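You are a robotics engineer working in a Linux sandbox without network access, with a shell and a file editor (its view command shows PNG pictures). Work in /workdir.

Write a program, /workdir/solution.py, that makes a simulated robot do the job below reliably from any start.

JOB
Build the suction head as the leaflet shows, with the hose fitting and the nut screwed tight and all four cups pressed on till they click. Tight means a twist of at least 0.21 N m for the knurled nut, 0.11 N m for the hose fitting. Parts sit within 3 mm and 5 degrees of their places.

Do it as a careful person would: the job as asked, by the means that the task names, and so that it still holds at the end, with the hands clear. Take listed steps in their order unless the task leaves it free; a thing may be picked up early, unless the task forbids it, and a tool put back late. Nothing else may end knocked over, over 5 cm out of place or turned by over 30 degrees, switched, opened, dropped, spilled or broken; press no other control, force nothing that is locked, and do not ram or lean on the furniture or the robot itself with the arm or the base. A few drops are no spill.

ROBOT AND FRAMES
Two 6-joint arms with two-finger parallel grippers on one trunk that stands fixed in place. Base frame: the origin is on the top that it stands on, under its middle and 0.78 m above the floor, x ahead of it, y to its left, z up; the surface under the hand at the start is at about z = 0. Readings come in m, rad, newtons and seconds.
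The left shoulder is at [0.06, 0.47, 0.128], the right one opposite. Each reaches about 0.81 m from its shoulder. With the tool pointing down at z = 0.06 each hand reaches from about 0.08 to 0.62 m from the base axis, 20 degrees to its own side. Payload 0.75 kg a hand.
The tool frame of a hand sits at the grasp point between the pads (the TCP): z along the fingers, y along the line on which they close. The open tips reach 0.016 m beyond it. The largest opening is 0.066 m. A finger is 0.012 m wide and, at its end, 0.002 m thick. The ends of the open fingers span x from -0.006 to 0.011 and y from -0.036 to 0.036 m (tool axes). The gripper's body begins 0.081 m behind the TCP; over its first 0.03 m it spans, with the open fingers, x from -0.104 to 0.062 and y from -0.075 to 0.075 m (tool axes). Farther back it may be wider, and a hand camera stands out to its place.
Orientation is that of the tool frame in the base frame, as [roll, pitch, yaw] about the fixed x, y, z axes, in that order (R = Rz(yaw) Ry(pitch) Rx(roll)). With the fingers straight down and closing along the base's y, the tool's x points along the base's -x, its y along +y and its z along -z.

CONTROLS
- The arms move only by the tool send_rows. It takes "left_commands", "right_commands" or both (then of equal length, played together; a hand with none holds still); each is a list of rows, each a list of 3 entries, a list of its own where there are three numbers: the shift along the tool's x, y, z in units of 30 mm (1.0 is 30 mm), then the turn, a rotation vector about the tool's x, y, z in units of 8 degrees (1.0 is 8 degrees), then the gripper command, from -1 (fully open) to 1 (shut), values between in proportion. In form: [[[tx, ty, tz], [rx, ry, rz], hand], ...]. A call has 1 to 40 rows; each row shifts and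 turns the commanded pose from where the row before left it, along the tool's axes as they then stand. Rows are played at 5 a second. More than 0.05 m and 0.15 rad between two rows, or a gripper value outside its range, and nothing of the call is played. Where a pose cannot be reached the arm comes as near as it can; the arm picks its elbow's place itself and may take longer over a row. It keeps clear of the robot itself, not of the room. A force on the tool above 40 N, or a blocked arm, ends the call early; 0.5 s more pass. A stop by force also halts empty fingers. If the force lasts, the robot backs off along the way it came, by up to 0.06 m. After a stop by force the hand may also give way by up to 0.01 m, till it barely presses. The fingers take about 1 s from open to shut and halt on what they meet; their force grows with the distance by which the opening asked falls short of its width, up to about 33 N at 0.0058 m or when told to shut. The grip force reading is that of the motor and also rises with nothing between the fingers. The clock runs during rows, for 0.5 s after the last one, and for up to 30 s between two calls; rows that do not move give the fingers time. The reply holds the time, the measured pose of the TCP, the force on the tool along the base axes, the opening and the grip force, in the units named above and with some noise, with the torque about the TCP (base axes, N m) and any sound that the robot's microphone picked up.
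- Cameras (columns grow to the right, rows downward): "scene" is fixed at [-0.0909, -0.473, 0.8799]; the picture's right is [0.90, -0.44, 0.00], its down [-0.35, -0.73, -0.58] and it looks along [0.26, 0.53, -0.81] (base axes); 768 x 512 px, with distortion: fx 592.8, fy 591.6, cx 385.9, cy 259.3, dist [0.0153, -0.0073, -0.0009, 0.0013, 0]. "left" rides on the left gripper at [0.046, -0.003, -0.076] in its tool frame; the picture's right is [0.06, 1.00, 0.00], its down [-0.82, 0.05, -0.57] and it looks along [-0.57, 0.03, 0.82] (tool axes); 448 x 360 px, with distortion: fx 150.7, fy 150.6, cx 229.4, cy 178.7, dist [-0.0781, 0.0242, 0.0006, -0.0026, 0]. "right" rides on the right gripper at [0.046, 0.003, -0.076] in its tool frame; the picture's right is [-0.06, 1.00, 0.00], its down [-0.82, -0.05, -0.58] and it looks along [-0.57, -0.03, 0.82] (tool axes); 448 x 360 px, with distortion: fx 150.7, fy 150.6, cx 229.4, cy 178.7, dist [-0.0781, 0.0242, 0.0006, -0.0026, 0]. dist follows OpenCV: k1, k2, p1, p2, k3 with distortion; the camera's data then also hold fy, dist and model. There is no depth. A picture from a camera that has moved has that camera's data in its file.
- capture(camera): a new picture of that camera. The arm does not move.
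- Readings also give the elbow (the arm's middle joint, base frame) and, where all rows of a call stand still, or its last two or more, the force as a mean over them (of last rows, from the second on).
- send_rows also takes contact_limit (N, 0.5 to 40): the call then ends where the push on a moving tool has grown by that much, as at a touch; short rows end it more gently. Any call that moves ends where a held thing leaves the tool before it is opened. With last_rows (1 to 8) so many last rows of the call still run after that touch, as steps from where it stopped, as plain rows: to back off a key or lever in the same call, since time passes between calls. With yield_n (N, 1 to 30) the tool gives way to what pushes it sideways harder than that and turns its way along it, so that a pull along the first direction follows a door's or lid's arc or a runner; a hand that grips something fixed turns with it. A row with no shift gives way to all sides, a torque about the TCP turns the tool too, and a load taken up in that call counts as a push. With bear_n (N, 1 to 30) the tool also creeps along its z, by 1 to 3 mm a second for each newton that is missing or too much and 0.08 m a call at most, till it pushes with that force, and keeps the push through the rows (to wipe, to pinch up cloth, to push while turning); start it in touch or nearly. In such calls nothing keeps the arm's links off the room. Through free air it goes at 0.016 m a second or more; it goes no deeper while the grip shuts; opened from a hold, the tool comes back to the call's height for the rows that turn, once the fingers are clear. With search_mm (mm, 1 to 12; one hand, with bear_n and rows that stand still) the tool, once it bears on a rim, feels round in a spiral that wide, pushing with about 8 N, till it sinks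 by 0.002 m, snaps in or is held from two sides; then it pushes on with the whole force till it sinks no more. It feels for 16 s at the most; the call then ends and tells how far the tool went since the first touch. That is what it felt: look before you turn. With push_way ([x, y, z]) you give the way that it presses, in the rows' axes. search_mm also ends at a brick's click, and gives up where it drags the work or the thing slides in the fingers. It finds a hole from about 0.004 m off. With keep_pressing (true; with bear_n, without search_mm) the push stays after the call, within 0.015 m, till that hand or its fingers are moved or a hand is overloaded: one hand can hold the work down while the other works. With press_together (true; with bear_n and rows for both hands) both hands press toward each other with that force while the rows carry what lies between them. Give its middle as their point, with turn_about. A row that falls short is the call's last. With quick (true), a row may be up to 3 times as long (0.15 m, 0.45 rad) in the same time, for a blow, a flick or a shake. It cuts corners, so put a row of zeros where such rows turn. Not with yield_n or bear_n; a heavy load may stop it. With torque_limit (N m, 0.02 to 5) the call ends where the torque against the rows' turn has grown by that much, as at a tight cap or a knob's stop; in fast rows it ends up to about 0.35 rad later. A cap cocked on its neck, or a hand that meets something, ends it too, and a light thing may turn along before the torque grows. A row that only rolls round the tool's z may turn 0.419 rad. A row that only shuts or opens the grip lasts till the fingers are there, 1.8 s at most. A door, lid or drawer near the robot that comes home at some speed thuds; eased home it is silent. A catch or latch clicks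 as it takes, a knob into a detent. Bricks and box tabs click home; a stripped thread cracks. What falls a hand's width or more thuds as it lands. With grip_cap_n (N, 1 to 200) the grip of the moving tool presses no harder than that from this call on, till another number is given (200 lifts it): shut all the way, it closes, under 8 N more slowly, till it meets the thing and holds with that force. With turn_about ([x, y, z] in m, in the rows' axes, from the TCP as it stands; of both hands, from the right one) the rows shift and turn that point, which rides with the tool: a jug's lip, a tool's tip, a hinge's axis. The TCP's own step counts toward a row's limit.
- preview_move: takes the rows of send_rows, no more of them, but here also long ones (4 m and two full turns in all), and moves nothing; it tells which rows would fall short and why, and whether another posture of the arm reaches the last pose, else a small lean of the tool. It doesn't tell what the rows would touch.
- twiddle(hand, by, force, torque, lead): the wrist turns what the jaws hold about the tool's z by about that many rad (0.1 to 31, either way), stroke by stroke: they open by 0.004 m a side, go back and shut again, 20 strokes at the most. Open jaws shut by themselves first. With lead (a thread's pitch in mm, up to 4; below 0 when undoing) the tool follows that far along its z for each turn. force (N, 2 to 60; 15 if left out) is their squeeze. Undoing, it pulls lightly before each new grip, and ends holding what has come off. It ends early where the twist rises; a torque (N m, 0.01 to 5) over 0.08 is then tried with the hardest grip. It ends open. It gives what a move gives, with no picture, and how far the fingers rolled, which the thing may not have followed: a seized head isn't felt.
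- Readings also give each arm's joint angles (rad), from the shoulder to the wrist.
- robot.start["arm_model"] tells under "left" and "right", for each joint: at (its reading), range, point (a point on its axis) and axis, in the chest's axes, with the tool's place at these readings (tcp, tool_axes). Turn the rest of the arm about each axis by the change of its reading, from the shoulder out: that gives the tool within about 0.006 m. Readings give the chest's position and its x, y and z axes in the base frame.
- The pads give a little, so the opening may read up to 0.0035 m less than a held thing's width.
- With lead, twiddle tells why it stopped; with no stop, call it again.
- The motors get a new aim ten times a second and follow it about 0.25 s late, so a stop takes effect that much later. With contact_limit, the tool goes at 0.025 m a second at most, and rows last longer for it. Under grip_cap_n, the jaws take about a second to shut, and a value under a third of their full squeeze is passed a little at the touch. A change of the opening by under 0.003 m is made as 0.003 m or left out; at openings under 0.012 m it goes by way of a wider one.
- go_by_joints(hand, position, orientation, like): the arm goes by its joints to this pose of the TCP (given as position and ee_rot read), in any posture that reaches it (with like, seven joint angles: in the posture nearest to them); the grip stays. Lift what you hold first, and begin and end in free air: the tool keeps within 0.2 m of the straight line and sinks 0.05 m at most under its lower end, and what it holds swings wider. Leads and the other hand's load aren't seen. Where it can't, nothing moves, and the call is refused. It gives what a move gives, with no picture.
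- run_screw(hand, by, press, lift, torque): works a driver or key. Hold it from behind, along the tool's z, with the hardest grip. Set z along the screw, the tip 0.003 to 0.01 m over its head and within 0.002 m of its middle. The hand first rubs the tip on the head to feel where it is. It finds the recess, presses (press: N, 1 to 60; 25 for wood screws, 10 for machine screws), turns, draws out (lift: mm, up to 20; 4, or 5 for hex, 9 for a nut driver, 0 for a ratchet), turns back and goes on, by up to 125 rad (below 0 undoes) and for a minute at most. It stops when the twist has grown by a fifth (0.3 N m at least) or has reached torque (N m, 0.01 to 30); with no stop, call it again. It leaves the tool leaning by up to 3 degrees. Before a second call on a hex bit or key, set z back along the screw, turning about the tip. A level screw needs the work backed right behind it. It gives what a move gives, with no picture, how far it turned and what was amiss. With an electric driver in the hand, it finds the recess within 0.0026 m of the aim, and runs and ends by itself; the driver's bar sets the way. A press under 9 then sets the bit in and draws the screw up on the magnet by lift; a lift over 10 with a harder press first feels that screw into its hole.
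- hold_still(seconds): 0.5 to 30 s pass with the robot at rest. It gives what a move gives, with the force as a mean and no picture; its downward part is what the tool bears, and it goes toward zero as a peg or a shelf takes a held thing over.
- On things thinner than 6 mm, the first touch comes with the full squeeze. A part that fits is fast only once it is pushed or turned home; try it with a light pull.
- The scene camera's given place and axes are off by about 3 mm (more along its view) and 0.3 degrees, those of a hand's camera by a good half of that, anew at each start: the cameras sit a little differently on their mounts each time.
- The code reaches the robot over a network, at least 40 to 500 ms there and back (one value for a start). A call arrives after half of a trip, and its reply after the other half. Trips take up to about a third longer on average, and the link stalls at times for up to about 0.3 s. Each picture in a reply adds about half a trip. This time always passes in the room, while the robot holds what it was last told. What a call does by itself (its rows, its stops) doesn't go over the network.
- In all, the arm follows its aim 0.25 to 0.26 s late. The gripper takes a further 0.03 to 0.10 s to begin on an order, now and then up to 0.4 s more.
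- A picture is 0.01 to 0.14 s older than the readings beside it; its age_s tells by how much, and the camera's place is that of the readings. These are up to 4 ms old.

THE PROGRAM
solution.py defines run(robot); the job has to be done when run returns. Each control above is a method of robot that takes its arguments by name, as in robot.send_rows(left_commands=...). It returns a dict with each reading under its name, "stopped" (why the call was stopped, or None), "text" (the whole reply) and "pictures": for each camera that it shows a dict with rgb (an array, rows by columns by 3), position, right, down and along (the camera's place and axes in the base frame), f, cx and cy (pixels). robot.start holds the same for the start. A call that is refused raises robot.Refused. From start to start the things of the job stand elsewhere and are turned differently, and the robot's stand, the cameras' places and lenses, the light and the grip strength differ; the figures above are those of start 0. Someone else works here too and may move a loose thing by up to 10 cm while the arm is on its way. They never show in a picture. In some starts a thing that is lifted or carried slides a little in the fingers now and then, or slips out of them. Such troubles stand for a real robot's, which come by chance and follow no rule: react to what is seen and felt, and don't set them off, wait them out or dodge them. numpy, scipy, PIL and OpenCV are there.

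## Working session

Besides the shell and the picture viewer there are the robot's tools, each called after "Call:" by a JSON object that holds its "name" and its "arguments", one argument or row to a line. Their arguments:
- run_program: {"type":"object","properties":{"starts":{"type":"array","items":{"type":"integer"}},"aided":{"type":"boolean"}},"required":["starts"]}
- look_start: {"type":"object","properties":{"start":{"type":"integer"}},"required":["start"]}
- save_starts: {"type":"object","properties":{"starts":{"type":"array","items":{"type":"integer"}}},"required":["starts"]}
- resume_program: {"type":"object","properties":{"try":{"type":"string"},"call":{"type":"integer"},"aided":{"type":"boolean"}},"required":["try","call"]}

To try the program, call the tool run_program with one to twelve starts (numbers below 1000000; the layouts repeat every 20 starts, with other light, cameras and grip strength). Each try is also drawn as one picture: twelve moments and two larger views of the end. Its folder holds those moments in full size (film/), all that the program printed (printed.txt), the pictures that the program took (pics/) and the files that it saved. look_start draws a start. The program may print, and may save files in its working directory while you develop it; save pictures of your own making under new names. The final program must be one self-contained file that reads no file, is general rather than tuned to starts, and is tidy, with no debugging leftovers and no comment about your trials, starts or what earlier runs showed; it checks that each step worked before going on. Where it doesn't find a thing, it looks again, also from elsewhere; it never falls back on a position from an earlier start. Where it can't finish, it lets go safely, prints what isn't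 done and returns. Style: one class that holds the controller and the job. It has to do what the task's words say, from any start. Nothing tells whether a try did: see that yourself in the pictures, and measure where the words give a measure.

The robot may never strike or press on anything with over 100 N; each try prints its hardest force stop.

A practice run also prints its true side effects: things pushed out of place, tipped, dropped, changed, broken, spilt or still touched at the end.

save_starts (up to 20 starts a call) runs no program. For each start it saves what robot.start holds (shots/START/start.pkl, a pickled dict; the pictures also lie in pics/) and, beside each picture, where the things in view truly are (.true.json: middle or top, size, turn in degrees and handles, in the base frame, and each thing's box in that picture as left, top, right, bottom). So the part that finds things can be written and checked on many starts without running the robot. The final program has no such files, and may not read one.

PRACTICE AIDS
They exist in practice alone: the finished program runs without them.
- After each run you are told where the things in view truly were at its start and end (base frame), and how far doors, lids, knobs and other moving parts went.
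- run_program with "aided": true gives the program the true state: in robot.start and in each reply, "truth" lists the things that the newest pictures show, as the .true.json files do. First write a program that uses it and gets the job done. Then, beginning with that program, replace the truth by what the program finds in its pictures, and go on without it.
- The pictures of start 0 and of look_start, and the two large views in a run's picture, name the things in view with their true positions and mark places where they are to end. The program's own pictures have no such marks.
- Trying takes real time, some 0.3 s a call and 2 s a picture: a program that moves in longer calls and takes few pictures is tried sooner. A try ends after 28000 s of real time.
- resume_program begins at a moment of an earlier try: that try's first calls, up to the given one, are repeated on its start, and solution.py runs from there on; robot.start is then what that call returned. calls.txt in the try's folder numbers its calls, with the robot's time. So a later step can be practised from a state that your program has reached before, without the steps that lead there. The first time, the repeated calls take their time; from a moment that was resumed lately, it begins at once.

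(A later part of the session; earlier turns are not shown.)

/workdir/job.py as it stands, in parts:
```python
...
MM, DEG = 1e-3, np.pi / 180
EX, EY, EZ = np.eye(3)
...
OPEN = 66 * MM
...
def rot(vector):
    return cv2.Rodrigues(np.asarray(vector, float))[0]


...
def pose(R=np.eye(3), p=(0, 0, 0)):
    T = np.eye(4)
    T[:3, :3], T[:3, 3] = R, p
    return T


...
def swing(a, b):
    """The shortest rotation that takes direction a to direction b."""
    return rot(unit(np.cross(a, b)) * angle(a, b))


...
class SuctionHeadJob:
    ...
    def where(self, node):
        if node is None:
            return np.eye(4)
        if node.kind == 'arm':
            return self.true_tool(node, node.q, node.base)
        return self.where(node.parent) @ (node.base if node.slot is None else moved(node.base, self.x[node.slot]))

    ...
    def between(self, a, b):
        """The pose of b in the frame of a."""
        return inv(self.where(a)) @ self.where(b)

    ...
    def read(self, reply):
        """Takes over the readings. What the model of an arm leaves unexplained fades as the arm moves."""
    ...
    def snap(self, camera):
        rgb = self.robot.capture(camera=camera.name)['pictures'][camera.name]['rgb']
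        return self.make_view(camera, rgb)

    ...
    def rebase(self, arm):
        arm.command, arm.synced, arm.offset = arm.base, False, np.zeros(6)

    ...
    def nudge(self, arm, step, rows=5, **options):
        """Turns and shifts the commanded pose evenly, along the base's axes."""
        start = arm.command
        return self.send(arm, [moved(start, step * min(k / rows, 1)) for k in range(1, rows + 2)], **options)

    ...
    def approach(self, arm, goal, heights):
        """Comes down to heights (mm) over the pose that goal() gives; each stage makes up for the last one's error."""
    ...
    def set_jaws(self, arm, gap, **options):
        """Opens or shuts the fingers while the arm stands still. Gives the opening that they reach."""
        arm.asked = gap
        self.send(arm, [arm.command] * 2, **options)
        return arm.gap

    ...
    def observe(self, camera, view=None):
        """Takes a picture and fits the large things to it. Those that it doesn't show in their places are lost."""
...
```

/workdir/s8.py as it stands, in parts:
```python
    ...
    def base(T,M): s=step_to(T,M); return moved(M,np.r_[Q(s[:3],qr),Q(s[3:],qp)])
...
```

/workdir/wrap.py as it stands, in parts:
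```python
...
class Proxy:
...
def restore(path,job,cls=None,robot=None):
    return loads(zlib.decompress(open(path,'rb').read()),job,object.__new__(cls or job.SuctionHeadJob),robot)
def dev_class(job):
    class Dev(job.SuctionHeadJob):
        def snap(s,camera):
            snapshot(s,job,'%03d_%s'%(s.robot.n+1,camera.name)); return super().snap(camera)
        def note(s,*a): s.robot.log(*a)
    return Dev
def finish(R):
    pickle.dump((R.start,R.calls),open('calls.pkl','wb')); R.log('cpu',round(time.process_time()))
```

View /workdir/start0/pics/000_scene.png

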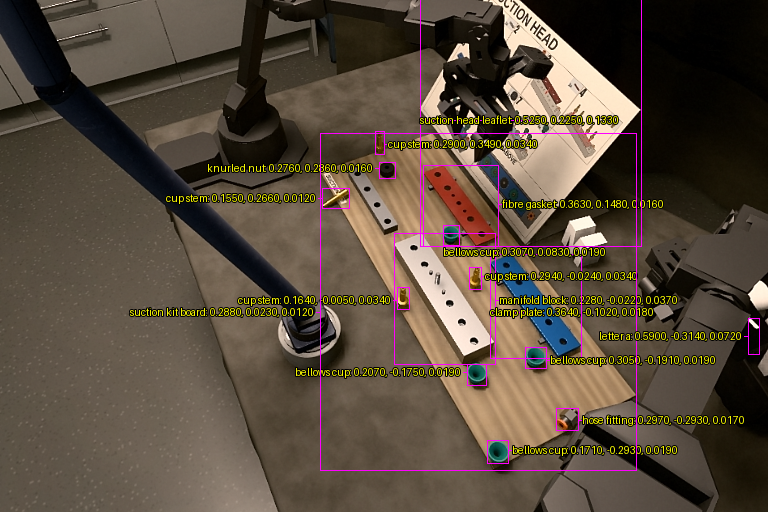

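```bash
cd /workdir && sed -n '1,3p;26,30p;76,90p' runs/018_start3/calls.txt | cut -c1-200; cat runs/018_start3/printed.txt | head
```

```text
1 0.8 s go_by_joints
2 3.5 s send_rows
3 4.4 s go_by_joints
26 38.0 s capture
27 41.1 s send_rows
28 42.0 s go_by_joints
29 44.9 s send_rows
30 45.0 s capture
76 124.6 s send_rows
77 126.5 s send_rows
78 128.4 s send_rows
79 128.6 s capture
80 161.6 s twiddle
81 161.8 s capture
82 198.2 s twiddle
83 198.4 s capture
84 257.6 s twiddle
85 257.7 s capture
86 302.7 s twiddle
87 302.9 s capture
```

```bash
cd /workdir && cat > solution.py <<'E'
import sys; sys.path.insert(0,'/workdir')
import job,wrap,pickle
from job import *
def run(robot):
    R=wrap.Proxy(robot); J=wrap.restore('/workdir/runs/018_start3/st/inport.pkl',job,wrap.dev_class(job),R); J.read(robot.start)
    a=J.arms[1]; p=J.fitting
    def show(tag):
        r=R.last; R.log(tag,'pos',J.between(J.block,a)[:3,3]*1000,'q6 %.3f'%a.q[5],'F',r[a.name+'_force'],'T',r[a.name+'_ft_torque'],'gap',a.gap,r[a.name+'_finger_force'],'axis',J.where(a)[:2,2]/DEG)
    def roll(by,rate=.41,dz=0,**o):
        n=int(np.ceil(abs(by)/rate)); g=float(np.clip(1-2*a.asked/OPEN,-1,1))
        r=J.read(R.send_rows(right_commands=[[[0,0,dz/n/.03],[0,0,by/n/(8*DEG)],g]]*n,**o))
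        a.command=a.command@pose(rot(EZ*by),EZ*dz)
        return r
    try:
        show('start')
        J.nudge(a,np.r_[0,0,0,0,0,.009]); show('eased')
        for k in range(8):
            J.set_jaws(a,.034); show('open')
            back=np.floor((a.q[5]+2.75)/(np.pi/3))*np.pi/3
            roll(-back); show('back')
            J.set_jaws(a,0); show('shut')
            r=roll(2.7-a.q[5],.3,.001,torque_limit=.06); show('turned')
            if r['stopped']: R.log(r['text'][-300:]); break
        J.snap(a.camera)
        for k in range(14):
            r=roll(.02); show('step')
    finally: wrap.finish(R)
E
```

```text
(no output)
```

Call:
{"name": "resume_program", "arguments": {
  "try": "runs/018_start3",
  "call": 78
}}

```text
start 3: the program ran to its end; ended at 176 s after 28 calls; force stops 0; side effects: head manifold is still touched; head fitting is still touched; picture: runs/019_start3/film.png
truly, at the start (base frame, m): manifold block middle [0.232, -0.013, 0.037], turned -90.0 degrees; fibre gasket middle [0.367, 0.157, 0.016], turned -90.0 degrees; clamp plate middle [0.367, -0.093, 0.018], turned -90.0 degrees; cup stem middle [0.305, 0.164, 0.034], turned -84.0 degrees; cup stem middle [0.153, 0.15, 0.028], turned 13.0 degrees; cup stem middle [0.299, 0.354, 0.034], turned 119.0 degrees; cup stem middle [0.249, 0.349, 0.034], turned -97.0 degrees; bellows cup middle [0.185, -0.294, 0.019], turned 39.0 degrees; bellows cup middle [0.383, -0.295, 0.019], turned 39.0 degrees; bellows cup middle [0.286, -0.181, 0.019], turned -112.0 degrees; bellows cup middle [0.3, -0.105, 0.019], turned -33.0 degrees; knurled nut middle [0.169, 0.096, 0.016], turned 79.0 degrees; hose fitting middle [0.358, -0.227, 0.017], turned 145.0 degrees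; suction kit board middle [0.292, 0.032, 0.012], turned -90.0 degrees; suction head leaflet middle [0.525, 0.225, 0.133], turned -90.0 degrees; letter m middle [0.511, -0.038, 0.03], turned -98.0 degrees
truly, at the end (base frame, m): manifold block middle [0.232, -0.013, 0.037], turned -90.0 degrees; fibre gasket middle [0.367, 0.157, 0.016], turned -90.0 degrees; clamp plate middle [0.367, -0.093, 0.018], turned -90.0 degrees; cup stem middle [0.305, 0.164, 0.034], turned -84.0 degrees; cup stem middle [0.153, 0.15, 0.028], turned 13.0 degrees; cup stem middle [0.299, 0.354, 0.034], turned 119.0 degrees; cup stem middle [0.249, 0.349, 0.034], turned -97.0 degrees; bellows cup middle [0.185, -0.294, 0.019], turned 39.0 degrees; bellows cup middle [0.383, -0.295, 0.019], turned 39.0 degrees; bellows cup middle [0.286, -0.181, 0.019], turned -112.0 degrees; bellows cup middle [0.3, -0.105, 0.019], turned -33.0 degrees; knurled nut middle [0.169, 0.096, 0.016], turned 79.0 degrees; hose fitting middle [0.232, -0.12, 0.048], turned -163.0 degrees; suction kit board middle [0.292, 0.032, 0.012], turned -90.0 degrees; letter m middle [0.511, -0.038, 0.03], turned -98.0 degrees; letter r middle [0.591, -0.254, 0.072], turned -101.0 degrees
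```

```bash
cd /workdir && cut -c1-260 runs/019_start3/log.txt
```

```text
[0 0s] start pos [121.5   0.8  24.9] q6 0.101 F [-1.5, -4.8, 24.0] T [-0.43, 0.28, -0.03] gap 0.0234 32.9 axis [0.3 0.7]
[1 130s] eased pos [121.3   1.   22. ] q6 0.102 F [-1.8, -4.2, -2.5] T [0.41, -0.11, -0.05] gap 0.0234 33.2 axis [0.3 0.4]
[2 132s] open pos [123.    0.2  21.9] q6 0.101 F [-2.6, -5.6, 0.9] T [0.26, -0.12, 0.01] gap 0.0346 0.0 axis [-0.  -0.1]
[3 134s] back pos [123.3  -1.   21.5] q6 -1.994 F [-2.7, -4.6, 0.8] T [0.09, -0.17, 0.06] gap 0.0346 0.1 axis [-0.3 -0.3]
[4 135s] shut pos [122.7  -1.5  21.6] q6 -1.994 F [-3.7, -6.1, 0.3] T [0.35, -0.03, -0.01] gap 0.0234 33.6 axis [-0.2 -0.3]
[5 142s] turned pos [124.1  -0.5  20.5] q6 2.693 F [1.3, 0.3, 6.9] T [-0.01, 0.23, 0.03] gap 0.0234 33.2 axis [-0.3 -0.7]
[6 143s] open pos [123.3   0.1  20.5] q6 2.699 F [1.1, 1.7, 2.8] T [-0.24, 0.08, 0.01] gap 0.0335 0.1 axis [-0.2 -0.5]
[7 146s] back pos [123.   -0.1  20.2] q6 -2.533 F [-1.0, -3.4, 0.8] T [0.22, -0.11, 0.04] gap 0.0335 0.0 axis [-0.3 -0.4]
[8 147s] shut pos [122.8  -0.4  20.2] q6 -2.536 F [-0.1, -2.5, 2.4] T [0.05, -0.09, -0.02] gap 0.0234 33.4 axis [-0.2 -0.4]
[9 154s] turned pos [122.6  -0.7  19.2] q6 2.691 F [-1.2, -1.7, 0.2] T [0.33, 0.14, -0.03] gap 0.0234 33.2 axis [-0.4 -0.3]
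[10 156s] open pos [122.9  -0.3  19.1] q6 2.699 F [-1.4, -1.3, 0.4] T [0.28, -0.05, -0.04] gap 0.0335 0.0 axis [-0.2 -0.4]
[11 159s] back pos [122.8   0.4  18.7] q6 -2.534 F [-0.9, -4.3, 1.2] T [0.18, -0.16, 0.05] gap 0.0335 0.1 axis [-0.2 -0.3]
[12 160s] shut pos [122.5  -0.   18.6] q6 -2.536 F [-1.1, -1.2, 3.4] T [-0.02, -0.1, 0.03] gap 0.0234 33.3 axis [-0.2 -0.3]
[13 163s]    send_rows stopped: stopped in row 5 (right hand): the torque grew by the amount asked; the commanded pose is now the measured one {'stopped in row 5 (right hand)': 'the torque grew by the amount asked; the commanded pose is now the measured one'}
[13 163s] turned pos [122.3   0.3  18.6] q6 -1.501 F [0.5, 2.3, 1.1] T [-0.21, -0.05, -0.03] gap 0.0234 32.7 axis [-0.1 -0.3]
[13 163s] 162, -0.3529, 0.4048]
right joints allow a turn about the tool's z of: [4.538, -1.396]
chest position: [-0.0, 0.0001, 0.1279]
chest axes: [[1.0, 0.0, 0.0], [0.0, 1.0, 0.0], [0.0, 0.0, 1.0]]
stopped in row 5 (right hand): the torque grew by the amount asked; the commanded pose is now the measured one
[15 164s] step pos [122.3   0.3  18.6] q6 -1.495 F [1.2, 2.2, 1.6] T [-0.14, 0.02, 0.07] gap 0.0234 33.3 axis [-0.1 -0.3]
[16 165s] step pos [122.3   0.3  18.6] q6 -1.480 F [1.0, 1.1, 2.0] T [-0.1, 0.06, 0.07] gap 0.0234 32.6 axis [-0.1 -0.2]
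[17 166s] step pos [122.3   0.3  18.6] q6 -1.457 F [0.6, 0.0, 1.5] T [-0.01, 0.09, 0.0] gap 0.0234 33.1 axis [-0.1 -0.2]
[18 167s] step pos [122.3   0.4  18.6] q6 -1.441 F [1.0, 2.3, 1.8] T [-0.16, 0.08, 0.07] gap 0.0234 32.8 axis [-0.1 -0.3]
[19 167s] step pos [122.2   0.4  18.6] q6 -1.422 F [1.6, 2.4, 1.4] T [-0.11, 0.1, 0.05] gap 0.0234 33.1 axis [-0.1 -0.3]
[20 168s] step pos [122.2   0.4  18.6] q6 -1.395 F [0.7, 2.2, 1.3] T [-0.1, 0.09, 0.07] gap 0.0234 33.1 axis [-0.  -0.3]
[21 169s] step pos [122.2   0.4  18.6] q6 -1.384 F [1.6, 1.4, 1.9] T [-0.14, 0.06, 0.1] gap 0.0234 33.3 axis [-0.1 -0.2]
[22 170s] step pos [122.2   0.4  18.6] q6 -1.362 F [1.2, 1.8, 2.4] T [-0.11, 0.04, 0.08] gap 0.0234 33.0 axis [-0.1 -0.2]
[23 171s] step pos [122.2   0.4  18.6] q6 -1.341 F [1.0, 0.2, 2.6] T [0.01, 0.08, 0.06] gap 0.0234 33.3 axis [-0.1 -0.2]
[24 172s] step pos [122.2   0.4  18.6] q6 -1.321 F [1.5, 0.0, 1.1] T [-0.01, 0.07, 0.1] gap 0.0234 33.3 axis [-0.  -0.2]
[25 173s] step pos [122.2   0.4  18.6] q6 -1.296 F [0.3, 0.2, 1.5] T [0.05, 0.06, 0.06] gap 0.0234 33.3 axis [ 0.  -0.2]
[26 174s] step pos [122.2   0.3  18.6] q6 -1.279 F [1.8, -0.8, 0.8] T [0.06, 0.09, 0.04] gap 0.0234 32.9 axis [-0.  -0.1]
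[27 175s] step pos [122.1   0.3  18.6] q6 -1.262 F [0.8, 1.8, 0.9] T [-0.08, 0.07, 0.06] gap 0.0234 32.8 axis [-0.  -0.1]
[28 176s] step pos [122.2   0.3  18.6] q6 -1.238 F [0.8, 2.1, 1.4] T [0.04, 0.09, 0.07] gap 0.0234 33.1 axis [-0.  -0.1]
[28 176s] cpu 1
```

```bash
cd /workdir && tail -2 runs/019_start3/calls.txt; cat > solution.py <<'E'
import sys; sys.path.insert(0,'/workdir')
import job,wrap,pickle
from job import *
def run(robot):
    R=wrap.Proxy(robot); J=wrap.restore('/workdir/runs/018_start3/st/inport.pkl',job,wrap.dev_class(job),R); J.read(robot.start)
    a=J.arms[1]; p=J.fitting; a.asked=0
    def show(tag):
        r=R.last; R.log(tag,'pos',J.between(J.block,a)[:3,3]*1000,'q6 %.3f'%a.q[5],'F',r[a.name+'_force'],'T',r[a.name+'_ft_torque'],'gap',a.gap,r[a.name+'_finger_force'],'axis',J.where(a)[:2,2]/DEG)
    def roll(by,rate=.41,dz=0,**o):
        n=int(np.ceil(abs(by)/rate)); g=float(np.clip(1-2*a.asked/OPEN,-1,1))
        r=J.read(R.send_rows(right_commands=[[[0,0,dz/n/.03],[0,0,by/n/(8*DEG)],g]]*n,**o))
        a.command=a.command@pose(rot(EZ*by),EZ*dz)
        return r
    try:
        show('start')
        for k in range(34):
            r=roll(.1); show('step')
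            if k%8==7: J.snap(a.camera)
    finally: wrap.finish(R)
E
```

```text
105 174.6 s send_rows
106 175.5 s send_rows
```

Call:
{"name": "resume_program", "arguments": {
  "try": "runs/019_start3",
  "call": 106
}}

```text
start 3: the program ran to its end; ended at 207 s after 38 calls; force stops 0; side effects: head manifold is still touched; head fitting is still touched; picture: runs/020_start3/film.png
truly, at the start (base frame, m): manifold block middle [0.232, -0.013, 0.037], turned -90.0 degrees; fibre gasket middle [0.367, 0.157, 0.016], turned -90.0 degrees; clamp plate middle [0.367, -0.093, 0.018], turned -90.0 degrees; cup stem middle [0.305, 0.164, 0.034], turned -84.0 degrees; cup stem middle [0.153, 0.15, 0.028], turned 13.0 degrees; cup stem middle [0.299, 0.354, 0.034], turned 119.0 degrees; cup stem middle [0.249, 0.349, 0.034], turned -97.0 degrees; bellows cup middle [0.185, -0.294, 0.019], turned 39.0 degrees; bellows cup middle [0.383, -0.295, 0.019], turned 39.0 degrees; bellows cup middle [0.286, -0.181, 0.019], turned -112.0 degrees; bellows cup middle [0.3, -0.105, 0.019], turned -33.0 degrees; knurled nut middle [0.169, 0.096, 0.016], turned 79.0 degrees; hose fitting middle [0.358, -0.227, 0.017], turned 145.0 degrees; suction kit board middle [0.292, 0.032, 0.012], turned -90.0 degrees; suction head leaflet middle [0.525, 0.225, 0.133], turned -90.0 degrees; letter m middle [0.511, -0.038, 0.03], turned -98.0 degrees
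truly, at the end (base frame, m): manifold block middle [0.232, -0.013, 0.037], turned -90.0 degrees; fibre gasket middle [0.367, 0.157, 0.016], turned -90.0 degrees; clamp plate middle [0.367, -0.093, 0.018], turned -90.0 degrees; cup stem middle [0.305, 0.164, 0.034], turned -84.0 degrees; cup stem middle [0.153, 0.15, 0.028], turned 13.0 degrees; cup stem middle [0.299, 0.354, 0.034], turned 119.0 degrees; cup stem middle [0.249, 0.349, 0.034], turned -97.0 degrees; bellows cup middle [0.185, -0.294, 0.019], turned 39.0 degrees; bellows cup middle [0.383, -0.295, 0.019], turned 39.0 degrees; bellows cup middle [0.286, -0.181, 0.019], turned -112.0 degrees; bellows cup middle [0.3, -0.105, 0.019], turned -33.0 degrees; knurled nut middle [0.169, 0.096, 0.016], turned 79.0 degrees; hose fitting middle [0.231, -0.12, 0.048], turned 3.0 degrees; suction kit board middle [0.292, 0.032, 0.012], turned -90.0 degrees; letter m middle [0.511, -0.038, 0.03], turned -98.0 degrees; letter r middle [0.591, -0.254, 0.072], turned -101.0 degrees
```

```bash
cd /workdir && cut -c1-200 runs/020_start3/log.txt
```

```text
[0 0s] start pos [122.5   0.1  18.7] q6 -1.237 F [1.7, 2.1, 1.3] T [-0.06, 0.08, 0.09] gap 0.0234 32.9 axis [-0.  -0.1]
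[1 176s] step pos [122.4   0.1  18.7] q6 -1.141 F [0.8, 1.5, 1.8] T [0.27, -0.05, 0.07] gap 0.0234 33.2 axis [ 0.  -0.2]
[2 177s] step pos [122.4   0.   18.6] q6 -1.042 F [0.9, 0.8, 1.6] T [0.26, -0.02, 0.1] gap 0.0234 33.0 axis [ 0.  -0.2]
[3 178s] step pos [122.4   0.   18.6] q6 -0.941 F [1.4, 1.0, 1.3] T [0.11, 0.02, 0.13] gap 0.0234 32.7 axis [ 0.1 -0.2]
[4 179s] step pos [122.4  -0.   18.6] q6 -0.840 F [0.3, 1.6, 0.4] T [0.21, 0.03, 0.12] gap 0.0234 33.1 axis [ 0.1 -0.3]
[5 180s] step pos [122.4  -0.1  18.6] q6 -0.743 F [0.5, 0.8, 2.0] T [0.18, 0.0, 0.08] gap 0.0234 33.0 axis [ 0.1 -0.2]
[6 181s] step pos [122.4  -0.2  18.6] q6 -0.645 F [-0.5, -0.7, 0.0] T [0.01, -0.26, 0.14] gap 0.0234 33.7 axis [-0.1 -0.2]
[7 182s] step pos [122.4  -0.2  18.6] q6 -0.538 F [0.7, 1.6, 0.9] T [0.11, 0.03, 0.05] gap 0.0234 33.3 axis [ 0.1 -0.3]
[8 183s] step pos [122.4  -0.3  18.6] q6 -0.431 F [0.3, 1.4, 1.4] T [0.03, 0.06, 0.07] gap 0.0234 32.9 axis [ 0.1 -0.2]
[10 184s] step pos [122.4  -0.3  18.6] q6 -0.335 F [0.0, 2.3, 1.4] T [0.04, 0.11, 0.16] gap 0.0234 33.3 axis [ 0.1 -0.2]
[11 185s] step pos [122.3  -0.3  18.5] q6 -0.236 F [-0.7, -2.7, 0.2] T [0.16, 0.12, 0.13] gap 0.0234 33.0 axis [ 0.2 -0.2]
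[12 186s] step pos [122.3  -0.3  18.5] q6 -0.134 F [-0.8, -3.2, -1.7] T [0.14, 0.12, 0.14] gap 0.0234 33.4 axis [ 0.1 -0.3]
[13 187s] step pos [122.3  -0.3  18.5] q6 -0.046 F [-1.5, -2.9, -0.1] T [0.26, 0.16, 0.21] gap 0.0234 32.8 axis [ 0.2 -0.2]
[14 188s] step pos [122.3  -0.3  18.5] q6 0.061 F [-1.0, -0.3, 1.2] T [-0.2, 0.03, 0.11] gap 0.0234 32.8 axis [ 0.1 -0.2]
[15 188s] step pos [122.2  -0.3  18.5] q6 0.158 F [-0.3, -3.5, -0.4] T [0.14, 0.14, 0.14] gap 0.0234 32.7 axis [ 0.  -0.2]
[16 189s] step pos [122.2  -0.4  18.5] q6 0.255 F [-1.3, -2.5, 0.6] T [0.11, 0.11, 0.19] gap 0.0234 33.1 axis [-0.  -0.3]
[17 190s] step pos [122.3  -0.4  18.5] q6 0.356 F [-0.2, -2.4, -0.4] T [0.14, 0.15, 0.14] gap 0.0234 32.9 axis [ 0.1 -0.1]
[19 191s] step pos [122.2  -0.3  18.5] q6 0.459 F [-1.4, -1.8, -0.2] T [0.15, 0.13, 0.13] gap 0.0234 33.1 axis [ 0.1 -0.3]
[20 192s] step pos [122.2  -0.4  18.5] q6 0.559 F [0.8, 2.2, -0.5] T [-0.03, 0.27, 0.19] gap 0.0234 33.1 axis [ 0.1 -0.3]
[21 193s] step pos [122.2  -0.4  18.5] q6 0.657 F [-0.5, -2.5, -0.7] T [0.16, 0.17, 0.16] gap 0.0234 33.1 axis [ 0.1 -0.3]
[22 194s] step pos [122.1  -0.5  18.6] q6 0.763 F [-1.5, -2.7, -0.2] T [0.14, 0.2, 0.13] gap 0.0234 33.1 axis [ 0.1 -0.3]
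[23 195s] step pos [122.1  -0.5  18.6] q6 0.857 F [-1.6, -2.2, -0.6] T [0.06, 0.19, 0.15] gap 0.0234 33.3 axis [ 0.1 -0.2]
[24 196s] step pos [122.   -0.5  18.6] q6 0.959 F [-1.0, -1.4, -0.8] T [0.07, 0.21, 0.17] gap 0.0234 32.8 axis [ 0.1 -0.3]
[25 197s] step pos [121.9  -0.6  18.6] q6 1.059 F [-0.2, -2.1, -0.9] T [0.02, 0.18, 0.16] gap 0.0234 33.3 axis [ 0.1 -0.2]
[26 198s] step pos [121.9  -0.7  18.6] q6 1.154 F [-0.8, 0.3, -0.4] T [0.0, 0.16, 0.2] gap 0.0234 33.1 axis [ 0.1 -0.2]
[28 199s] step pos [121.8  -0.9  18.7] q6 1.259 F [1.8, 3.4, 0.0] T [-0.06, 0.2, 0.1] gap 0.0234 33.5 axis [ 0.  -0.1]
[29 200s] step pos [121.8  -0.9  18.7] q6 1.358 F [1.2, 3.5, 1.1] T [-0.03, 0.16, 0.15] gap 0.0234 33.2 axis [ 0.1 -0.2]
[30 200s] step pos [121.8  -0.9  18.7] q6 1.451 F [-0.7, -0.8, 0.3] T [0.11, 0.13, 0.23] gap 0.0234 33.3 axis [ 0.1 -0.2]
[31 201s] step pos [121.8  -1.   18.7] q6 1.550 F [0.5, -0.1, -0.7] T [-0.04, 0.23, 0.18] gap 0.0234 32.7 axis [ 0.1 -0.2]
[32 202s] step pos [121.9  -1.1  18.7] q6 1.646 F [-2.1, -3.9, -4.0] T [0.44, -0.23, 0.31] gap 0.0234 33.1 axis [ 0.1 -0.2]
[33 203s] step pos [122.   -1.2  18.7] q6 1.747 F [3.5, 3.6, 1.0] T [-0.02, 0.19, 0.19] gap 0.0234 32.9 axis [ 0.  -0.3]
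[34 204s] step pos [122.1  -1.2  18.7] q6 1.851 F [1.0, 3.0, 0.6] T [-0.03, 0.3, 0.12] gap 0.0234 33.0 axis [ 0.  -0.2]
[35 205s] step pos [122.1  -1.5  18.7] q6 1.948 F [-2.8, -4.5, -3.9] T [0.43, -0.26, 0.25] gap 0.0234 33.2 axis [-0.1 -0.3]
[37 206s] step pos [122.2  -1.4  18.7] q6 2.048 F [1.7, 4.1, 1.0] T [0.01, 0.18, 0.2] gap 0.0234 33.2 axis [-0.1 -0.3]
[38 207s] step pos [122.2  -1.6  18.7] q6 2.151 F [0.2, 0.0, -0.6] T [0.07, 0.14, 0.22] gap 0.0234 33.0 axis [-0.  -0.4]
[38 207s] cpu 1
```

```bash
cd /workdir && tail -1 runs/020_start3/calls.txt; cat > solution.py <<'E'
import sys; sys.path.insert(0,'/workdir')
import job,wrap,pickle
from job import *
def run(robot):
    R=wrap.Proxy(robot); J=wrap.restore('/workdir/runs/018_start3/st/inport.pkl',job,wrap.dev_class(job),R); J.read(robot.start)
    a=J.arms[1]; p=J.fitting; a.asked=0
    def show(tag):
        r=R.last; R.log(tag,'pos',J.between(J.block,a)[:3,3]*1000,'q6 %.3f'%a.q[5],'F',r[a.name+'_force'],'T %.3f'%(r[a.name+'_ft_torque']@a.base[:3,2]),'gap',a.gap,r[a.name+'_finger_force'],'axis',J.where(a)[:2,2]/DEG)
    def roll(by,rate=.41,dz=0,**o):
        n=int(np.ceil(abs(by)/rate)); g=float(np.clip(1-2*a.asked/OPEN,-1,1))
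        r=J.read(R.send_rows(right_commands=[[[0,0,dz/n/.03],[0,0,by/n/(8*DEG)],g]]*n,**o))
        a.command=a.command@pose(rot(EZ*by),EZ*dz)
        return r
    try:
        show('start')
        for lim in (.1,.13,.16,.2,.25,.3,.35,.4,.5):
            J.set_jaws(a,.034); show('open')
            back=np.floor((a.q[5]+2.75)/(np.pi/3))*np.pi/3
            if back>.1: roll(-back); show('back')
            J.set_jaws(a,0); q=a.q[5]
            r=roll(2.7-a.q[5],.2,0,torque_limit=lim); show('turned %.2f lim %.2f'%(a.q[5]-q,lim))
        J.snap(a.camera)
    finally: wrap.finish(R)
E
```

```text
144 207.0 s send_rows
```

Call:
{"name": "resume_program", "arguments": {
  "try": "runs/019_start3",
  "call": 106
}}

```text
start 3: the program ran to its end; ended at 253 s after 34 calls; force stops 0; side effects: none; picture: runs/021_start3/film.png
truly, at the start (base frame, m): manifold block middle [0.232, -0.013, 0.037], turned -90.0 degrees; fibre gasket middle [0.367, 0.157, 0.016], turned -90.0 degrees; clamp plate middle [0.367, -0.093, 0.018], turned -90.0 degrees; cup stem middle [0.305, 0.164, 0.034], turned -84.0 degrees; cup stem middle [0.153, 0.15, 0.028], turned 13.0 degrees; cup stem middle [0.299, 0.354, 0.034], turned 119.0 degrees; cup stem middle [0.249, 0.349, 0.034], turned -97.0 degrees; bellows cup middle [0.185, -0.294, 0.019], turned 39.0 degrees; bellows cup middle [0.383, -0.295, 0.019], turned 39.0 degrees; bellows cup middle [0.286, -0.181, 0.019], turned -112.0 degrees; bellows cup middle [0.3, -0.105, 0.019], turned -33.0 degrees; knurled nut middle [0.169, 0.096, 0.016], turned 79.0 degrees; hose fitting middle [0.358, -0.227, 0.017], turned 145.0 degrees; suction kit board middle [0.292, 0.032, 0.012], turned -90.0 degrees;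 suction head leaflet middle [0.525, 0.225, 0.133], turned -90.0 degrees; letter m middle [0.511, -0.038, 0.03], turned -98.0 degrees
truly, at the end (base frame, m): manifold block middle [0.218, -0.025, 0.037], turned -98.0 degrees; fibre gasket middle [0.367, 0.157, 0.016], turned -90.0 degrees; clamp plate middle [0.367, -0.093, 0.018], turned -90.0 degrees; cup stem middle [0.305, 0.164, 0.034], turned -84.0 degrees; cup stem middle [0.153, 0.15, 0.028], turned 13.0 degrees; cup stem middle [0.299, 0.354, 0.034], turned 119.0 degrees; cup stem middle [0.249, 0.349, 0.034], turned -97.0 degrees; bellows cup middle [0.185, -0.294, 0.019], turned 39.0 degrees; bellows cup middle [0.383, -0.295, 0.019], turned 39.0 degrees; bellows cup middle [0.3, -0.105, 0.019], turned -33.0 degrees; knurled nut middle [0.169, 0.096, 0.016], turned 79.0 degrees; hose fitting middle [0.203, -0.131, 0.047], turned 110.0 degrees; suction kit board middle [0.292, 0.032, 0.012], turned -90.0 degrees; letter m middle [0.511, -0.038, 0.03], turned -98.0 degrees; letter r middle [0.591, -0.254, 0.072], turned -101.0 degrees; suction head leaflet middle [0.525, 0.225, 0.133], turned -90.0 degrees
```

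```bash
cd /workdir && cut -c1-200 runs/021_start3/log.txt
```

```text
[0 0s] start pos [122.5   0.1  18.7] q6 -1.237 F [1.7, 2.1, 1.3] T -0.090 gap 0.0234 32.9 axis [-0.  -0.1]
[1 177s] open pos [122.6  -0.1  18.7] q6 -1.232 F [0.5, 0.8, 1.6] T 0.018 gap 0.0335 0.0 axis [-0.1 -0.2]
[2 178s] back pos [123.9   0.6  18.8] q6 -2.270 F [-0.6, -1.1, 0.2] T 0.031 gap 0.0335 0.1 axis [-0.3 -0.4]
[4 184s]    send_rows stopped: stopped in row 13 (right hand): the torque grew by the amount asked; the commanded pose is now the measured one {'stopped in row 13 (right hand)': 'the torque grew by th
[4 184s] turned 2.39 lim 0.10 pos [122.4  -0.5  18.6] q6 0.114 F [0.1, 2.2, 0.8] T 0.059 gap 0.0234 33.2 axis [-0.  -0.2]
[5 185s] open pos [123.8   2.7  18.8] q6 0.100 F [1.5, 2.2, 1.5] T -0.033 gap 0.0346 0.1 axis [ 0.3 -0.2]
[6 187s] back pos [123.7  -0.1  18.7] q6 -1.988 F [0.0, -3.0, 0.0] T -0.000 gap 0.0346 0.1 axis [-0.1 -0.5]
[8 191s]    send_rows stopped: stopped in row 8 (right hand): the torque grew by the amount asked; the commanded pose is now the measured one {'stopped in row 8 (right hand)': 'the torque grew by the 
[8 191s] turned 1.27 lim 0.13 pos [122.8  -0.3  18.8] q6 -0.721 F [0.6, 2.2, 1.0] T 0.087 gap 0.0234 33.4 axis [ 0.2 -0.3]
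[9 193s] open pos [122.5  -0.6  18.7] q6 -0.729 F [0.8, 2.2, 1.3] T -0.012 gap 0.0346 0.0 axis [ 0.1 -0.3]
[10 194s] back pos [124.1   1.1  18.7] q6 -1.766 F [-0.4, -1.2, 0.4] T 0.017 gap 0.0346 0.1 axis [ 0.3 -0.5]
[12 204s] turned 4.45 lim 0.16 pos [121.7  -2.5  18.6] q6 2.671 F [-0.5, -0.5, 0.6] T -0.278 gap 0.0205 32.9 axis [ 0.2 -0.2]
[13 206s] open pos [123.   -0.5  18.7] q6 2.693 F [0.6, -0.9, -1.2] T -0.080 gap 0.0335 0.0 axis [ 0.1 -0.3]
[14 209s] back pos [124.6   0.2  18.8] q6 -2.534 F [-0.3, 1.2, 1.6] T -0.014 gap 0.0335 0.1 axis [ 0.  -0.6]
[16 211s]    send_rows stopped: stopped in row 3 (right hand): the torque grew by the amount asked; the commanded pose is now the measured one {'stopped in row 3 (right hand)': 'the torque grew by the
[16 211s] turned 0.16 lim 0.20 pos [123.9   1.3  18.6] q6 -2.379 F [1.3, 2.2, -0.1] T 0.148 gap 0.0205 32.6 axis [ 0.2 -0.4]
[17 212s] open pos [125.6   1.6  19. ] q6 -2.400 F [-1.3, -4.7, -0.3] T 0.083 gap 0.0335 0.1 axis [ 0.1 -0.8]
[19 215s]    send_rows stopped: stopped in row 3 (right hand): the torque grew by the amount asked; the commanded pose is now the measured one {'stopped in row 3 (right hand)': 'the torque grew by the
[19 215s] turned 0.13 lim 0.25 pos [123.9   2.7  18.8] q6 -2.271 F [1.7, 3.7, -0.3] T 0.231 gap 0.0194 33.5 axis [ 0.4 -0.4]
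[20 216s] open pos [124.6   1.1  19.1] q6 -2.295 F [-1.9, -3.7, -1.4] T 0.086 gap 0.0342 0.0 axis [ 0.3 -0.7]
[22 220s]    send_rows stopped: stopped in row 3 (right hand): the held thing left the tool; the commanded pose is now the measured one {'stopped in row 3 (right hand)': 'the held thing left the tool;
[22 220s] turned 0.49 lim 0.30 pos [128.8  10.2  19.2] q6 -1.812 F [0.8, 2.6, 1.1] T -0.017 gap 0.0 23.8 axis [ 0.9 -0.9]
[23 221s] open pos [128.9  10.2  19.1] q6 -1.812 F [1.3, 1.2, 0.8] T -0.018 gap 0.0338 0.1 axis [ 0.9 -0.9]
[25 228s] turned 4.51 lim 0.35 pos [129.5  11.   19.2] q6 2.693 F [1.1, -2.1, 0.5] T -0.051 gap 0.0 25.9 axis [ 0.9 -1. ]
[26 229s] open pos [131.4  18.3  19.8] q6 2.702 F [3.4, -0.6, -0.8] T 0.066 gap 0.0335 0.1 axis [ 1.3 -0.7]
[27 233s] back pos [128.1  11.5  20.4] q6 -2.530 F [2.6, 3.7, 2.6] T -0.046 gap 0.0338 0.0 axis [ 1.  -0.8]
[29 240s] turned 5.24 lim 0.40 pos [128.6  10.9  19.7] q6 2.697 F [1.2, 2.9, 1.3] T -0.057 gap 0.0 26.1 axis [ 0.9 -0.9]
[30 242s] open pos [128.7  10.8  19.6] q6 2.699 F [1.6, 4.1, 1.1] T -0.018 gap 0.0338 0.1 axis [ 0.9 -0.9]
[31 245s] back pos [128.4  10.7  19.8] q6 -2.526 F [-0.1, 0.5, -0.4] T -0.048 gap 0.0338 0.0 axis [ 0.8 -0.7]
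[33 253s] turned 5.22 lim 0.50 pos [129.   11.   19.4] q6 2.693 F [0.1, 1.4, -0.8] T 0.035 gap 0.0 26.0 axis [ 1.  -0.8]
[34 253s] cpu 1
```

```bash
cd /workdir && cat > solution.py <<'E'
import sys; sys.path.insert(0,'/workdir')
import job,wrap,pickle
from job import *
def run(robot):
    R=wrap.Proxy(robot); J=wrap.restore('/workdir/runs/018_start3/st/inport.pkl',job,wrap.dev_class(job),R); J.read(robot.start)
    a=J.arms[1]; p=J.fitting; a.asked=0; J.rebase(a)
    def show(tag):
        r=R.last; R.log(tag,'pos',J.between(J.block,a)[:3,3]*1000,'q6 %.3f'%a.q[5],'F',r[a.name+'_force'],'T %.3f'%(r[a.name+'_ft_torque']@a.base[:3,2]),'gap',a.gap,r[a.name+'_finger_force'],'axis',J.where(a)[:2,2]/DEG)
    def roll(by,rate=.41,dz=0,**o):
        n=int(np.ceil(abs(by)/rate)); g=float(np.clip(1-2*a.asked/OPEN,-1,1))
        r=J.read(R.send_rows(right_commands=[[[0,0,dz/n/.03],[0,0,by/n/(8*DEG)],g]]*n,**o))
        a.command=a.command@pose(rot(EZ*by),EZ*dz)
        return r
    try:
        show('start'); extra=np.pi/6
        for lim in (.1,.13,.16,.2,.25,.3,.35,.4,.5,.6):
            J.set_jaws(a,.034); show('open')
            back=np.floor((a.q[5]+2.75-extra)/(np.pi/3))*np.pi/3+extra; extra=0
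            if back>.1: roll(-back); show('back')
            J.set_jaws(a,0); q=a.q[5]; show('shut')
            r=roll(2.7-a.q[5],.2,0,torque_limit=lim,bear_n=15); show('turned %.2f lim %.2f'%(a.q[5]-q,lim))
            if a.gap<.015: break
        J.snap(a.camera)
    finally: wrap.finish(R)
E
```

```text
(no output)
```

Call:
{"name": "resume_program", "arguments": {
  "try": "runs/019_start3",
  "call": 106
}}

```text
start 3: the program ran to its end; ended at 233 s after 36 calls; force stops 0; side effects: head manifold is still touched; picture: runs/022_start3/film.png
truly, at the start (base frame, m): manifold block middle [0.232, -0.013, 0.037], turned -90.0 degrees; fibre gasket middle [0.367, 0.157, 0.016], turned -90.0 degrees; clamp plate middle [0.367, -0.093, 0.018], turned -90.0 degrees; cup stem middle [0.305, 0.164, 0.034], turned -84.0 degrees; cup stem middle [0.153, 0.15, 0.028], turned 13.0 degrees; cup stem middle [0.299, 0.354, 0.034], turned 119.0 degrees; cup stem middle [0.249, 0.349, 0.034], turned -97.0 degrees; bellows cup middle [0.185, -0.294, 0.019], turned 39.0 degrees; bellows cup middle [0.383, -0.295, 0.019], turned 39.0 degrees; bellows cup middle [0.286, -0.181, 0.019], turned -112.0 degrees; bellows cup middle [0.3, -0.105, 0.019], turned -33.0 degrees; knurled nut middle [0.169, 0.096, 0.016], turned 79.0 degrees; hose fitting middle [0.358, -0.227, 0.017], turned 145.0 degrees; suction kit board middle [0.292, 0.032, 0.012], turned -90.0 degrees; suction head leaflet middle [0.525, 0.225, 0.133], turned -90.0 degrees; letter m middle [0.511, -0.038, 0.03], turned -98.0 degrees
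truly, at the end (base frame, m): manifold block middle [0.249, -0.003, 0.037], turned -97.0 degrees; fibre gasket middle [0.368, 0.158, 0.016], turned -90.0 degrees; clamp plate middle [0.368, -0.092, 0.018], turned -90.0 degrees; cup stem middle [0.306, 0.166, 0.034], turned -84.0 degrees; cup stem middle [0.153, 0.15, 0.028], turned 13.0 degrees; cup stem middle [0.3, 0.356, 0.034], turned 119.0 degrees; cup stem middle [0.25, 0.351, 0.034], turned -97.0 degrees; bellows cup middle [0.186, -0.292, 0.019], turned 39.0 degrees; bellows cup middle [0.384, -0.293, 0.019], turned 39.0 degrees; bellows cup middle [0.287, -0.179, 0.019], turned -112.0 degrees; knurled nut middle [0.17, 0.097, 0.016], turned 79.0 degrees; hose fitting middle [0.236, -0.109, 0.047], turned 111.0 degrees; suction kit board middle [0.293, 0.034, 0.012], turned -90.0 degrees; letter m middle [0.511, -0.038, 0.03], turned -98.0 degrees; letter r middle [0.591, -0.254, 0.072], turned -101.0 degrees; suction head leaflet middle [0.525, 0.225, 0.133], turned -90.0 degrees
```

```bash
cd /workdir && cut -c1-170 runs/022_start3/log.txt
```

```text
[0 0s] start pos [122.5   0.1  18.7] q6 -1.237 F [1.7, 2.1, 1.3] T -0.090 gap 0.0234 32.9 axis [-0.  -0.1]
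[1 177s] open pos [122.6  -0.1  18.7] q6 -1.232 F [0.5, 0.8, 1.6] T 0.018 gap 0.0335 0.0 axis [-0.1 -0.2]
[2 178s] back pos [123.5   0.9  18.7] q6 -1.751 F [0.5, 1.6, 1.9] T -0.053 gap 0.0335 0.1 axis [-0.1 -0.4]
[3 179s] shut pos [123.    1.   18.8] q6 -1.752 F [2.5, 1.9, 1.5] T 0.020 gap 0.0205 33.3 axis [-0.1 -0.2]
[4 181s]    send_rows stopped: stopped in row 5 (right hand): the torque grew by the amount asked; the commanded pose is now the measured one {'stopped in row 5 (right ha
[4 181s] turned 0.57 lim 0.10 pos [123.2   0.7  18.6] q6 -1.184 F [0.4, 3.2, 2.0] T -0.025 gap 0.0205 32.9 axis [0.  0.1]
[5 182s] open pos [123.3   0.6  18.6] q6 -1.184 F [1.1, 2.9, 1.9] T -0.052 gap 0.0346 0.1 axis [0.  0.1]
[6 184s] back pos [124.4   1.   18.7] q6 -2.225 F [0.2, -1.7, 0.6] T -0.072 gap 0.0346 0.0 axis [-0.1 -0.2]
[7 185s] shut pos [123.2   0.1  18.7] q6 -2.233 F [0.4, 1.3, -0.9] T -0.009 gap 0.0205 33.3 axis [-0.  0.]
[8 187s]    send_rows stopped: stopped in row 5 (right hand): the torque grew by the amount asked; the commanded pose is now the measured one {'stopped in row 5 (right ha
[8 187s] turned 0.64 lim 0.13 pos [123.1   0.7  18.8] q6 -1.592 F [1.3, 3.1, 2.6] T -0.033 gap 0.0205 32.7 axis [0.4 0.6]
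[9 188s] open pos [122.8   0.8  18.8] q6 -1.592 F [-0.2, 1.3, 1.2] T 0.030 gap 0.0335 0.2 axis [0.4 0.7]
[10 189s] back pos [123.7  -0.1  18.8] q6 -2.638 F [-0.7, -0.3, -0.4] T -0.000 gap 0.0335 0.0 axis [0.1 0.5]
[11 190s] shut pos [123.2  -0.5  18.8] q6 -2.641 F [0.3, 2.7, 0.0] T 0.020 gap 0.0205 33.5 axis [0.2 0.5]
[12 193s]    send_rows stopped: stopped in row 5 (right hand): the torque grew by the amount asked; the commanded pose is now the measured one {'stopped in row 5 (right h
[12 193s] turned 0.85 lim 0.16 pos [123.    0.5  18.7] q6 -1.789 F [0.6, 3.3, 1.8] T 0.035 gap 0.0205 32.7 axis [0.7 0.9]
[13 194s] open pos [122.5   0.6  18.9] q6 -1.798 F [1.6, 2.4, 1.2] T 0.017 gap 0.0335 0.0 axis [0.8 1. ]
[14 196s] shut pos [123.    0.6  18.8] q6 -1.798 F [1.0, 3.3, 1.4] T 0.026 gap 0.0205 33.1 axis [0.8 0.9]
[15 197s]    send_rows stopped: stopped in row 4 (right hand): the torque grew by the amount asked; the commanded pose is now the measured one {'stopped in row 4 (right h
[15 197s] turned 0.60 lim 0.20 pos [123.3   0.4  18.7] q6 -1.199 F [0.4, 0.7, 0.5] T 0.045 gap 0.0205 32.6 axis [0.9 1.1]
[16 199s] open pos [122.8   0.9  18.9] q6 -1.213 F [1.2, 3.2, 0.2] T 0.005 gap 0.0335 0.1 axis [1.  1.2]
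[17 200s] back pos [124.3   0.3  18.8] q6 -2.254 F [-1.4, -2.6, 0.0] T 0.075 gap 0.0335 0.0 axis [0.8 0.8]
[18 201s] shut pos [123.4  -0.2  18.9] q6 -2.259 F [0.9, 1.0, 0.5] T 0.050 gap 0.0205 33.0 axis [0.9 0.9]
[19 204s]    send_rows stopped: stopped in row 7 (right hand): the torque grew by the amount asked; the commanded pose is now the measured one {'stopped in row 7 (right h
[19 204s] turned 1.11 lim 0.25 pos [123.5   0.2  18.9] q6 -1.149 F [0.4, 3.3, 1.0] T 0.054 gap 0.0205 32.8 axis [1.1 1.3]
[20 205s] open pos [123.    0.7  19.1] q6 -1.161 F [1.7, 3.0, 1.1] T -0.033 gap 0.0335 0.2 axis [1.3 1.5]
[21 207s] back pos [124.4  -0.   19. ] q6 -2.202 F [-1.6, -1.2, -0.3] T 0.054 gap 0.0335 0.1 axis [1.  1.1]
[22 208s] shut pos [123.6  -0.1  19.2] q6 -2.208 F [0.1, 1.0, -0.1] T -0.001 gap 0.0205 33.5 axis [1.1 1.2]
[23 212s]    send_rows stopped: stopped in row 8 (right hand): the torque grew by the amount asked; the commanded pose is now the measured one {'stopped in row 8 (right h
[23 212s] turned 1.28 lim 0.30 pos [123.4   0.1  19.1] q6 -0.932 F [0.4, 2.3, 2.6] T 0.066 gap 0.0205 32.8 axis [1.3 1.5]
[24 213s] open pos [123.    1.3  19.3] q6 -0.952 F [1.1, 2.8, 1.0] T -0.027 gap 0.0335 0.0 axis [1.5 1.7]
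[25 214s] back pos [123.6   0.9  19.3] q6 -1.983 F [-0.1, 0.1, 0.2] T 0.113 gap 0.0335 0.0 axis [1.4 1.5]
[26 215s] shut pos [123.2   1.   19.2] q6 -1.988 F [2.1, 4.3, 1.2] T 0.005 gap 0.0205 33.0 axis [1.5 1.6]
[27 218s]    send_rows stopped: stopped in row 7 (right hand): the torque grew by the amount asked; the commanded pose is now the measured one {'stopped in row 7 (right h
[27 218s] turned 1.04 lim 0.35 pos [124.3   0.3  19. ] q6 -0.944 F [1.3, 1.8, 1.6] T 0.134 gap 0.0209 32.4 axis [1.8 1.7]
[28 219s] open pos [124.    1.8  19.3] q6 -0.961 F [0.4, 2.3, 1.2] T -0.025 gap 0.0335 0.2 axis [2.  1.9]
[29 220s] back pos [124.7   1.2  19.3] q6 -2.003 F [1.0, 0.5, 0.1] T 0.042 gap 0.0335 0.1 axis [1.8 1.7]
[30 222s] shut pos [123.6   1.   19.4] q6 -2.007 F [1.9, 3.8, 0.8] T 0.037 gap 0.0205 33.2 axis [1.9 1.9]
[31 225s]    send_rows stopped: stopped in row 8 (right hand): the torque grew by the amount asked; the commanded pose is now the measured one {'stopped in row 8 (right h
[31 225s] turned 1.34 lim 0.40 pos [125.1  -0.1  19.3] q6 -0.668 F [0.5, 3.7, 1.5] T 0.197 gap 0.0209 32.7 axis [2.1 1.8]
[32 226s] open pos [125.2   1.4  19.6] q6 -0.690 F [-0.5, 0.7, -0.2] T 0.087 gap 0.0335 0.0 axis [2.4 1.8]
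[33 228s] back pos [124.9   0.8  19.6] q6 -1.740 F [2.0, 3.7, -0.2] T -0.062 gap 0.0338 0.0 axis [2.3 1.8]
[34 229s] shut pos [124.1   0.8  19.6] q6 -1.743 F [3.2, 5.0, 1.0] T 0.005 gap 0.0209 33.0 axis [2.4 2. ]
[35 233s]    send_rows stopped: stopped in row 9 (right hand): the held thing left the tool; the commanded pose is now the measured one {'stopped in row 9 (right hand)': 
[35 233s] turned 1.58 lim 0.50 pos [129.1   0.2  18.7] q6 -0.160 F [1.3, 2.4, 0.7] T 0.004 gap 0.0 25.6 axis [2.4 1.4]
[36 233s] cpu 0
```

```bash
cd /workdir && cat > solution.py <<'E'
import sys; sys.path.insert(0,'/workdir')
import job,wrap,pickle
from job import *
def run(robot):
    R=wrap.Proxy(robot); J=wrap.restore('/workdir/runs/018_start3/st/inport.pkl',job,wrap.dev_class(job),R); J.read(robot.start)
    a=J.arms[1]; p=J.fitting; a.asked=0; J.rebase(a)
    def show(tag):
        r=R.last; R.log(tag,'pos',J.between(J.block,a)[:3,3]*1000,'q6 %.3f'%a.q[5],'F',r[a.name+'_force'],'T %.3f'%(r[a.name+'_ft_torque']@a.base[:3,2]),'gap',a.gap,r[a.name+'_finger_force'],'axis',J.where(a)[:2,2]/DEG)
    def roll(by,rate=.41,dz=0,**o):
        n=int(np.ceil(abs(by)/rate)); g=float(np.clip(1-2*a.asked/OPEN,-1,1))
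        r=J.read(R.send_rows(right_commands=[[[0,0,dz/n/.03],[0,0,by/n/(8*DEG)],g]]*n,**o))
        a.command=a.command@pose(rot(EZ*by),EZ*dz)
        if r['stopped']: J.rebase(a)
        return r
    try:
        show('start'); extra=np.pi/6
        J.set_jaws(a,.034); J.nudge(a,np.r_[0,0,0,0,0,.02]); J.observe(a.camera); show('up')
        T=J.where(J.block)@pose(p=[.122,0,.024]); Rn=swing(J.where(a)[:3,2],-EZ)@J.where(a)[:3,:3]
        J.approach(a,lambda:pose(Rn,T[:3,3]),(8,4,0)); show('down')
        for k in range(4):
            J.set_jaws(a,.034); show('open')
            back=np.floor((a.q[5]+2.75-extra)/(np.pi/3))*np.pi/3+extra; extra=0
            if back>.1: roll(-back); show('back')
            J.set_jaws(a,0); q=a.q[5]; show('shut')
            r=roll(2.2-a.q[5],.3,0,torque_limit=.07); show('turned %.2f'%(a.q[5]-q))
            if r['stopped']: break
        for k in range(22):
            roll(.02); show('step')
        J.snap(a.camera)
    finally: wrap.finish(R)
E
```

```text
(no output)
```

Call:
{"name": "resume_program", "arguments": {
  "try": "runs/019_start3",
  "call": 106
}}

```text
start 3: the program ran to its end; ended at 223 s after 37 calls; force stops 0; side effects: head fitting is still touched; picture: runs/023_start3/film.png
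truly, at the start (base frame, m): manifold block middle [0.232, -0.013, 0.037], turned -90.0 degrees; fibre gasket middle [0.367, 0.157, 0.016], turned -90.0 degrees; clamp plate middle [0.367, -0.093, 0.018], turned -90.0 degrees; cup stem middle [0.305, 0.164, 0.034], turned -84.0 degrees; cup stem middle [0.153, 0.15, 0.028], turned 13.0 degrees; cup stem middle [0.299, 0.354, 0.034], turned 119.0 degrees; cup stem middle [0.249, 0.349, 0.034], turned -97.0 degrees; bellows cup middle [0.185, -0.294, 0.019], turned 39.0 degrees; bellows cup middle [0.383, -0.295, 0.019], turned 39.0 degrees; bellows cup middle [0.286, -0.181, 0.019], turned -112.0 degrees; bellows cup middle [0.3, -0.105, 0.019], turned -33.0 degrees; knurled nut middle [0.169, 0.096, 0.016], turned 79.0 degrees; hose fitting middle [0.358, -0.227, 0.017], turned 145.0 degrees; suction kit board middle [0.292, 0.032, 0.012], turned -90.0 degrees; suction head leaflet middle [0.525, 0.225, 0.133], turned -90.0 degrees; letter m middle [0.511, -0.038, 0.03], turned -98.0 degrees
truly, at the end (base frame, m): manifold block middle [0.232, -0.013, 0.037], turned -91.0 degrees; fibre gasket middle [0.367, 0.157, 0.016], turned -90.0 degrees; clamp plate middle [0.367, -0.093, 0.018], turned -90.0 degrees; cup stem middle [0.305, 0.164, 0.034], turned -84.0 degrees; cup stem middle [0.153, 0.15, 0.028], turned 13.0 degrees; cup stem middle [0.299, 0.354, 0.034], turned 119.0 degrees; cup stem middle [0.249, 0.349, 0.034], turned -97.0 degrees; bellows cup middle [0.185, -0.294, 0.019], turned 39.0 degrees; bellows cup middle [0.383, -0.295, 0.019], turned 39.0 degrees; bellows cup middle [0.286, -0.181, 0.019], turned -112.0 degrees; bellows cup middle [0.3, -0.105, 0.019], turned -33.0 degrees; knurled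 nut middle [0.169, 0.096, 0.016], turned 79.0 degrees; hose fitting middle [0.23, -0.12, 0.047], turned 117.0 degrees; suction kit board middle [0.292, 0.032, 0.012], turned -90.0 degrees; letter m middle [0.511, -0.038, 0.03], turned -98.0 degrees; suction head leaflet middle [0.525, 0.225, 0.133], turned -90.0 degrees
```

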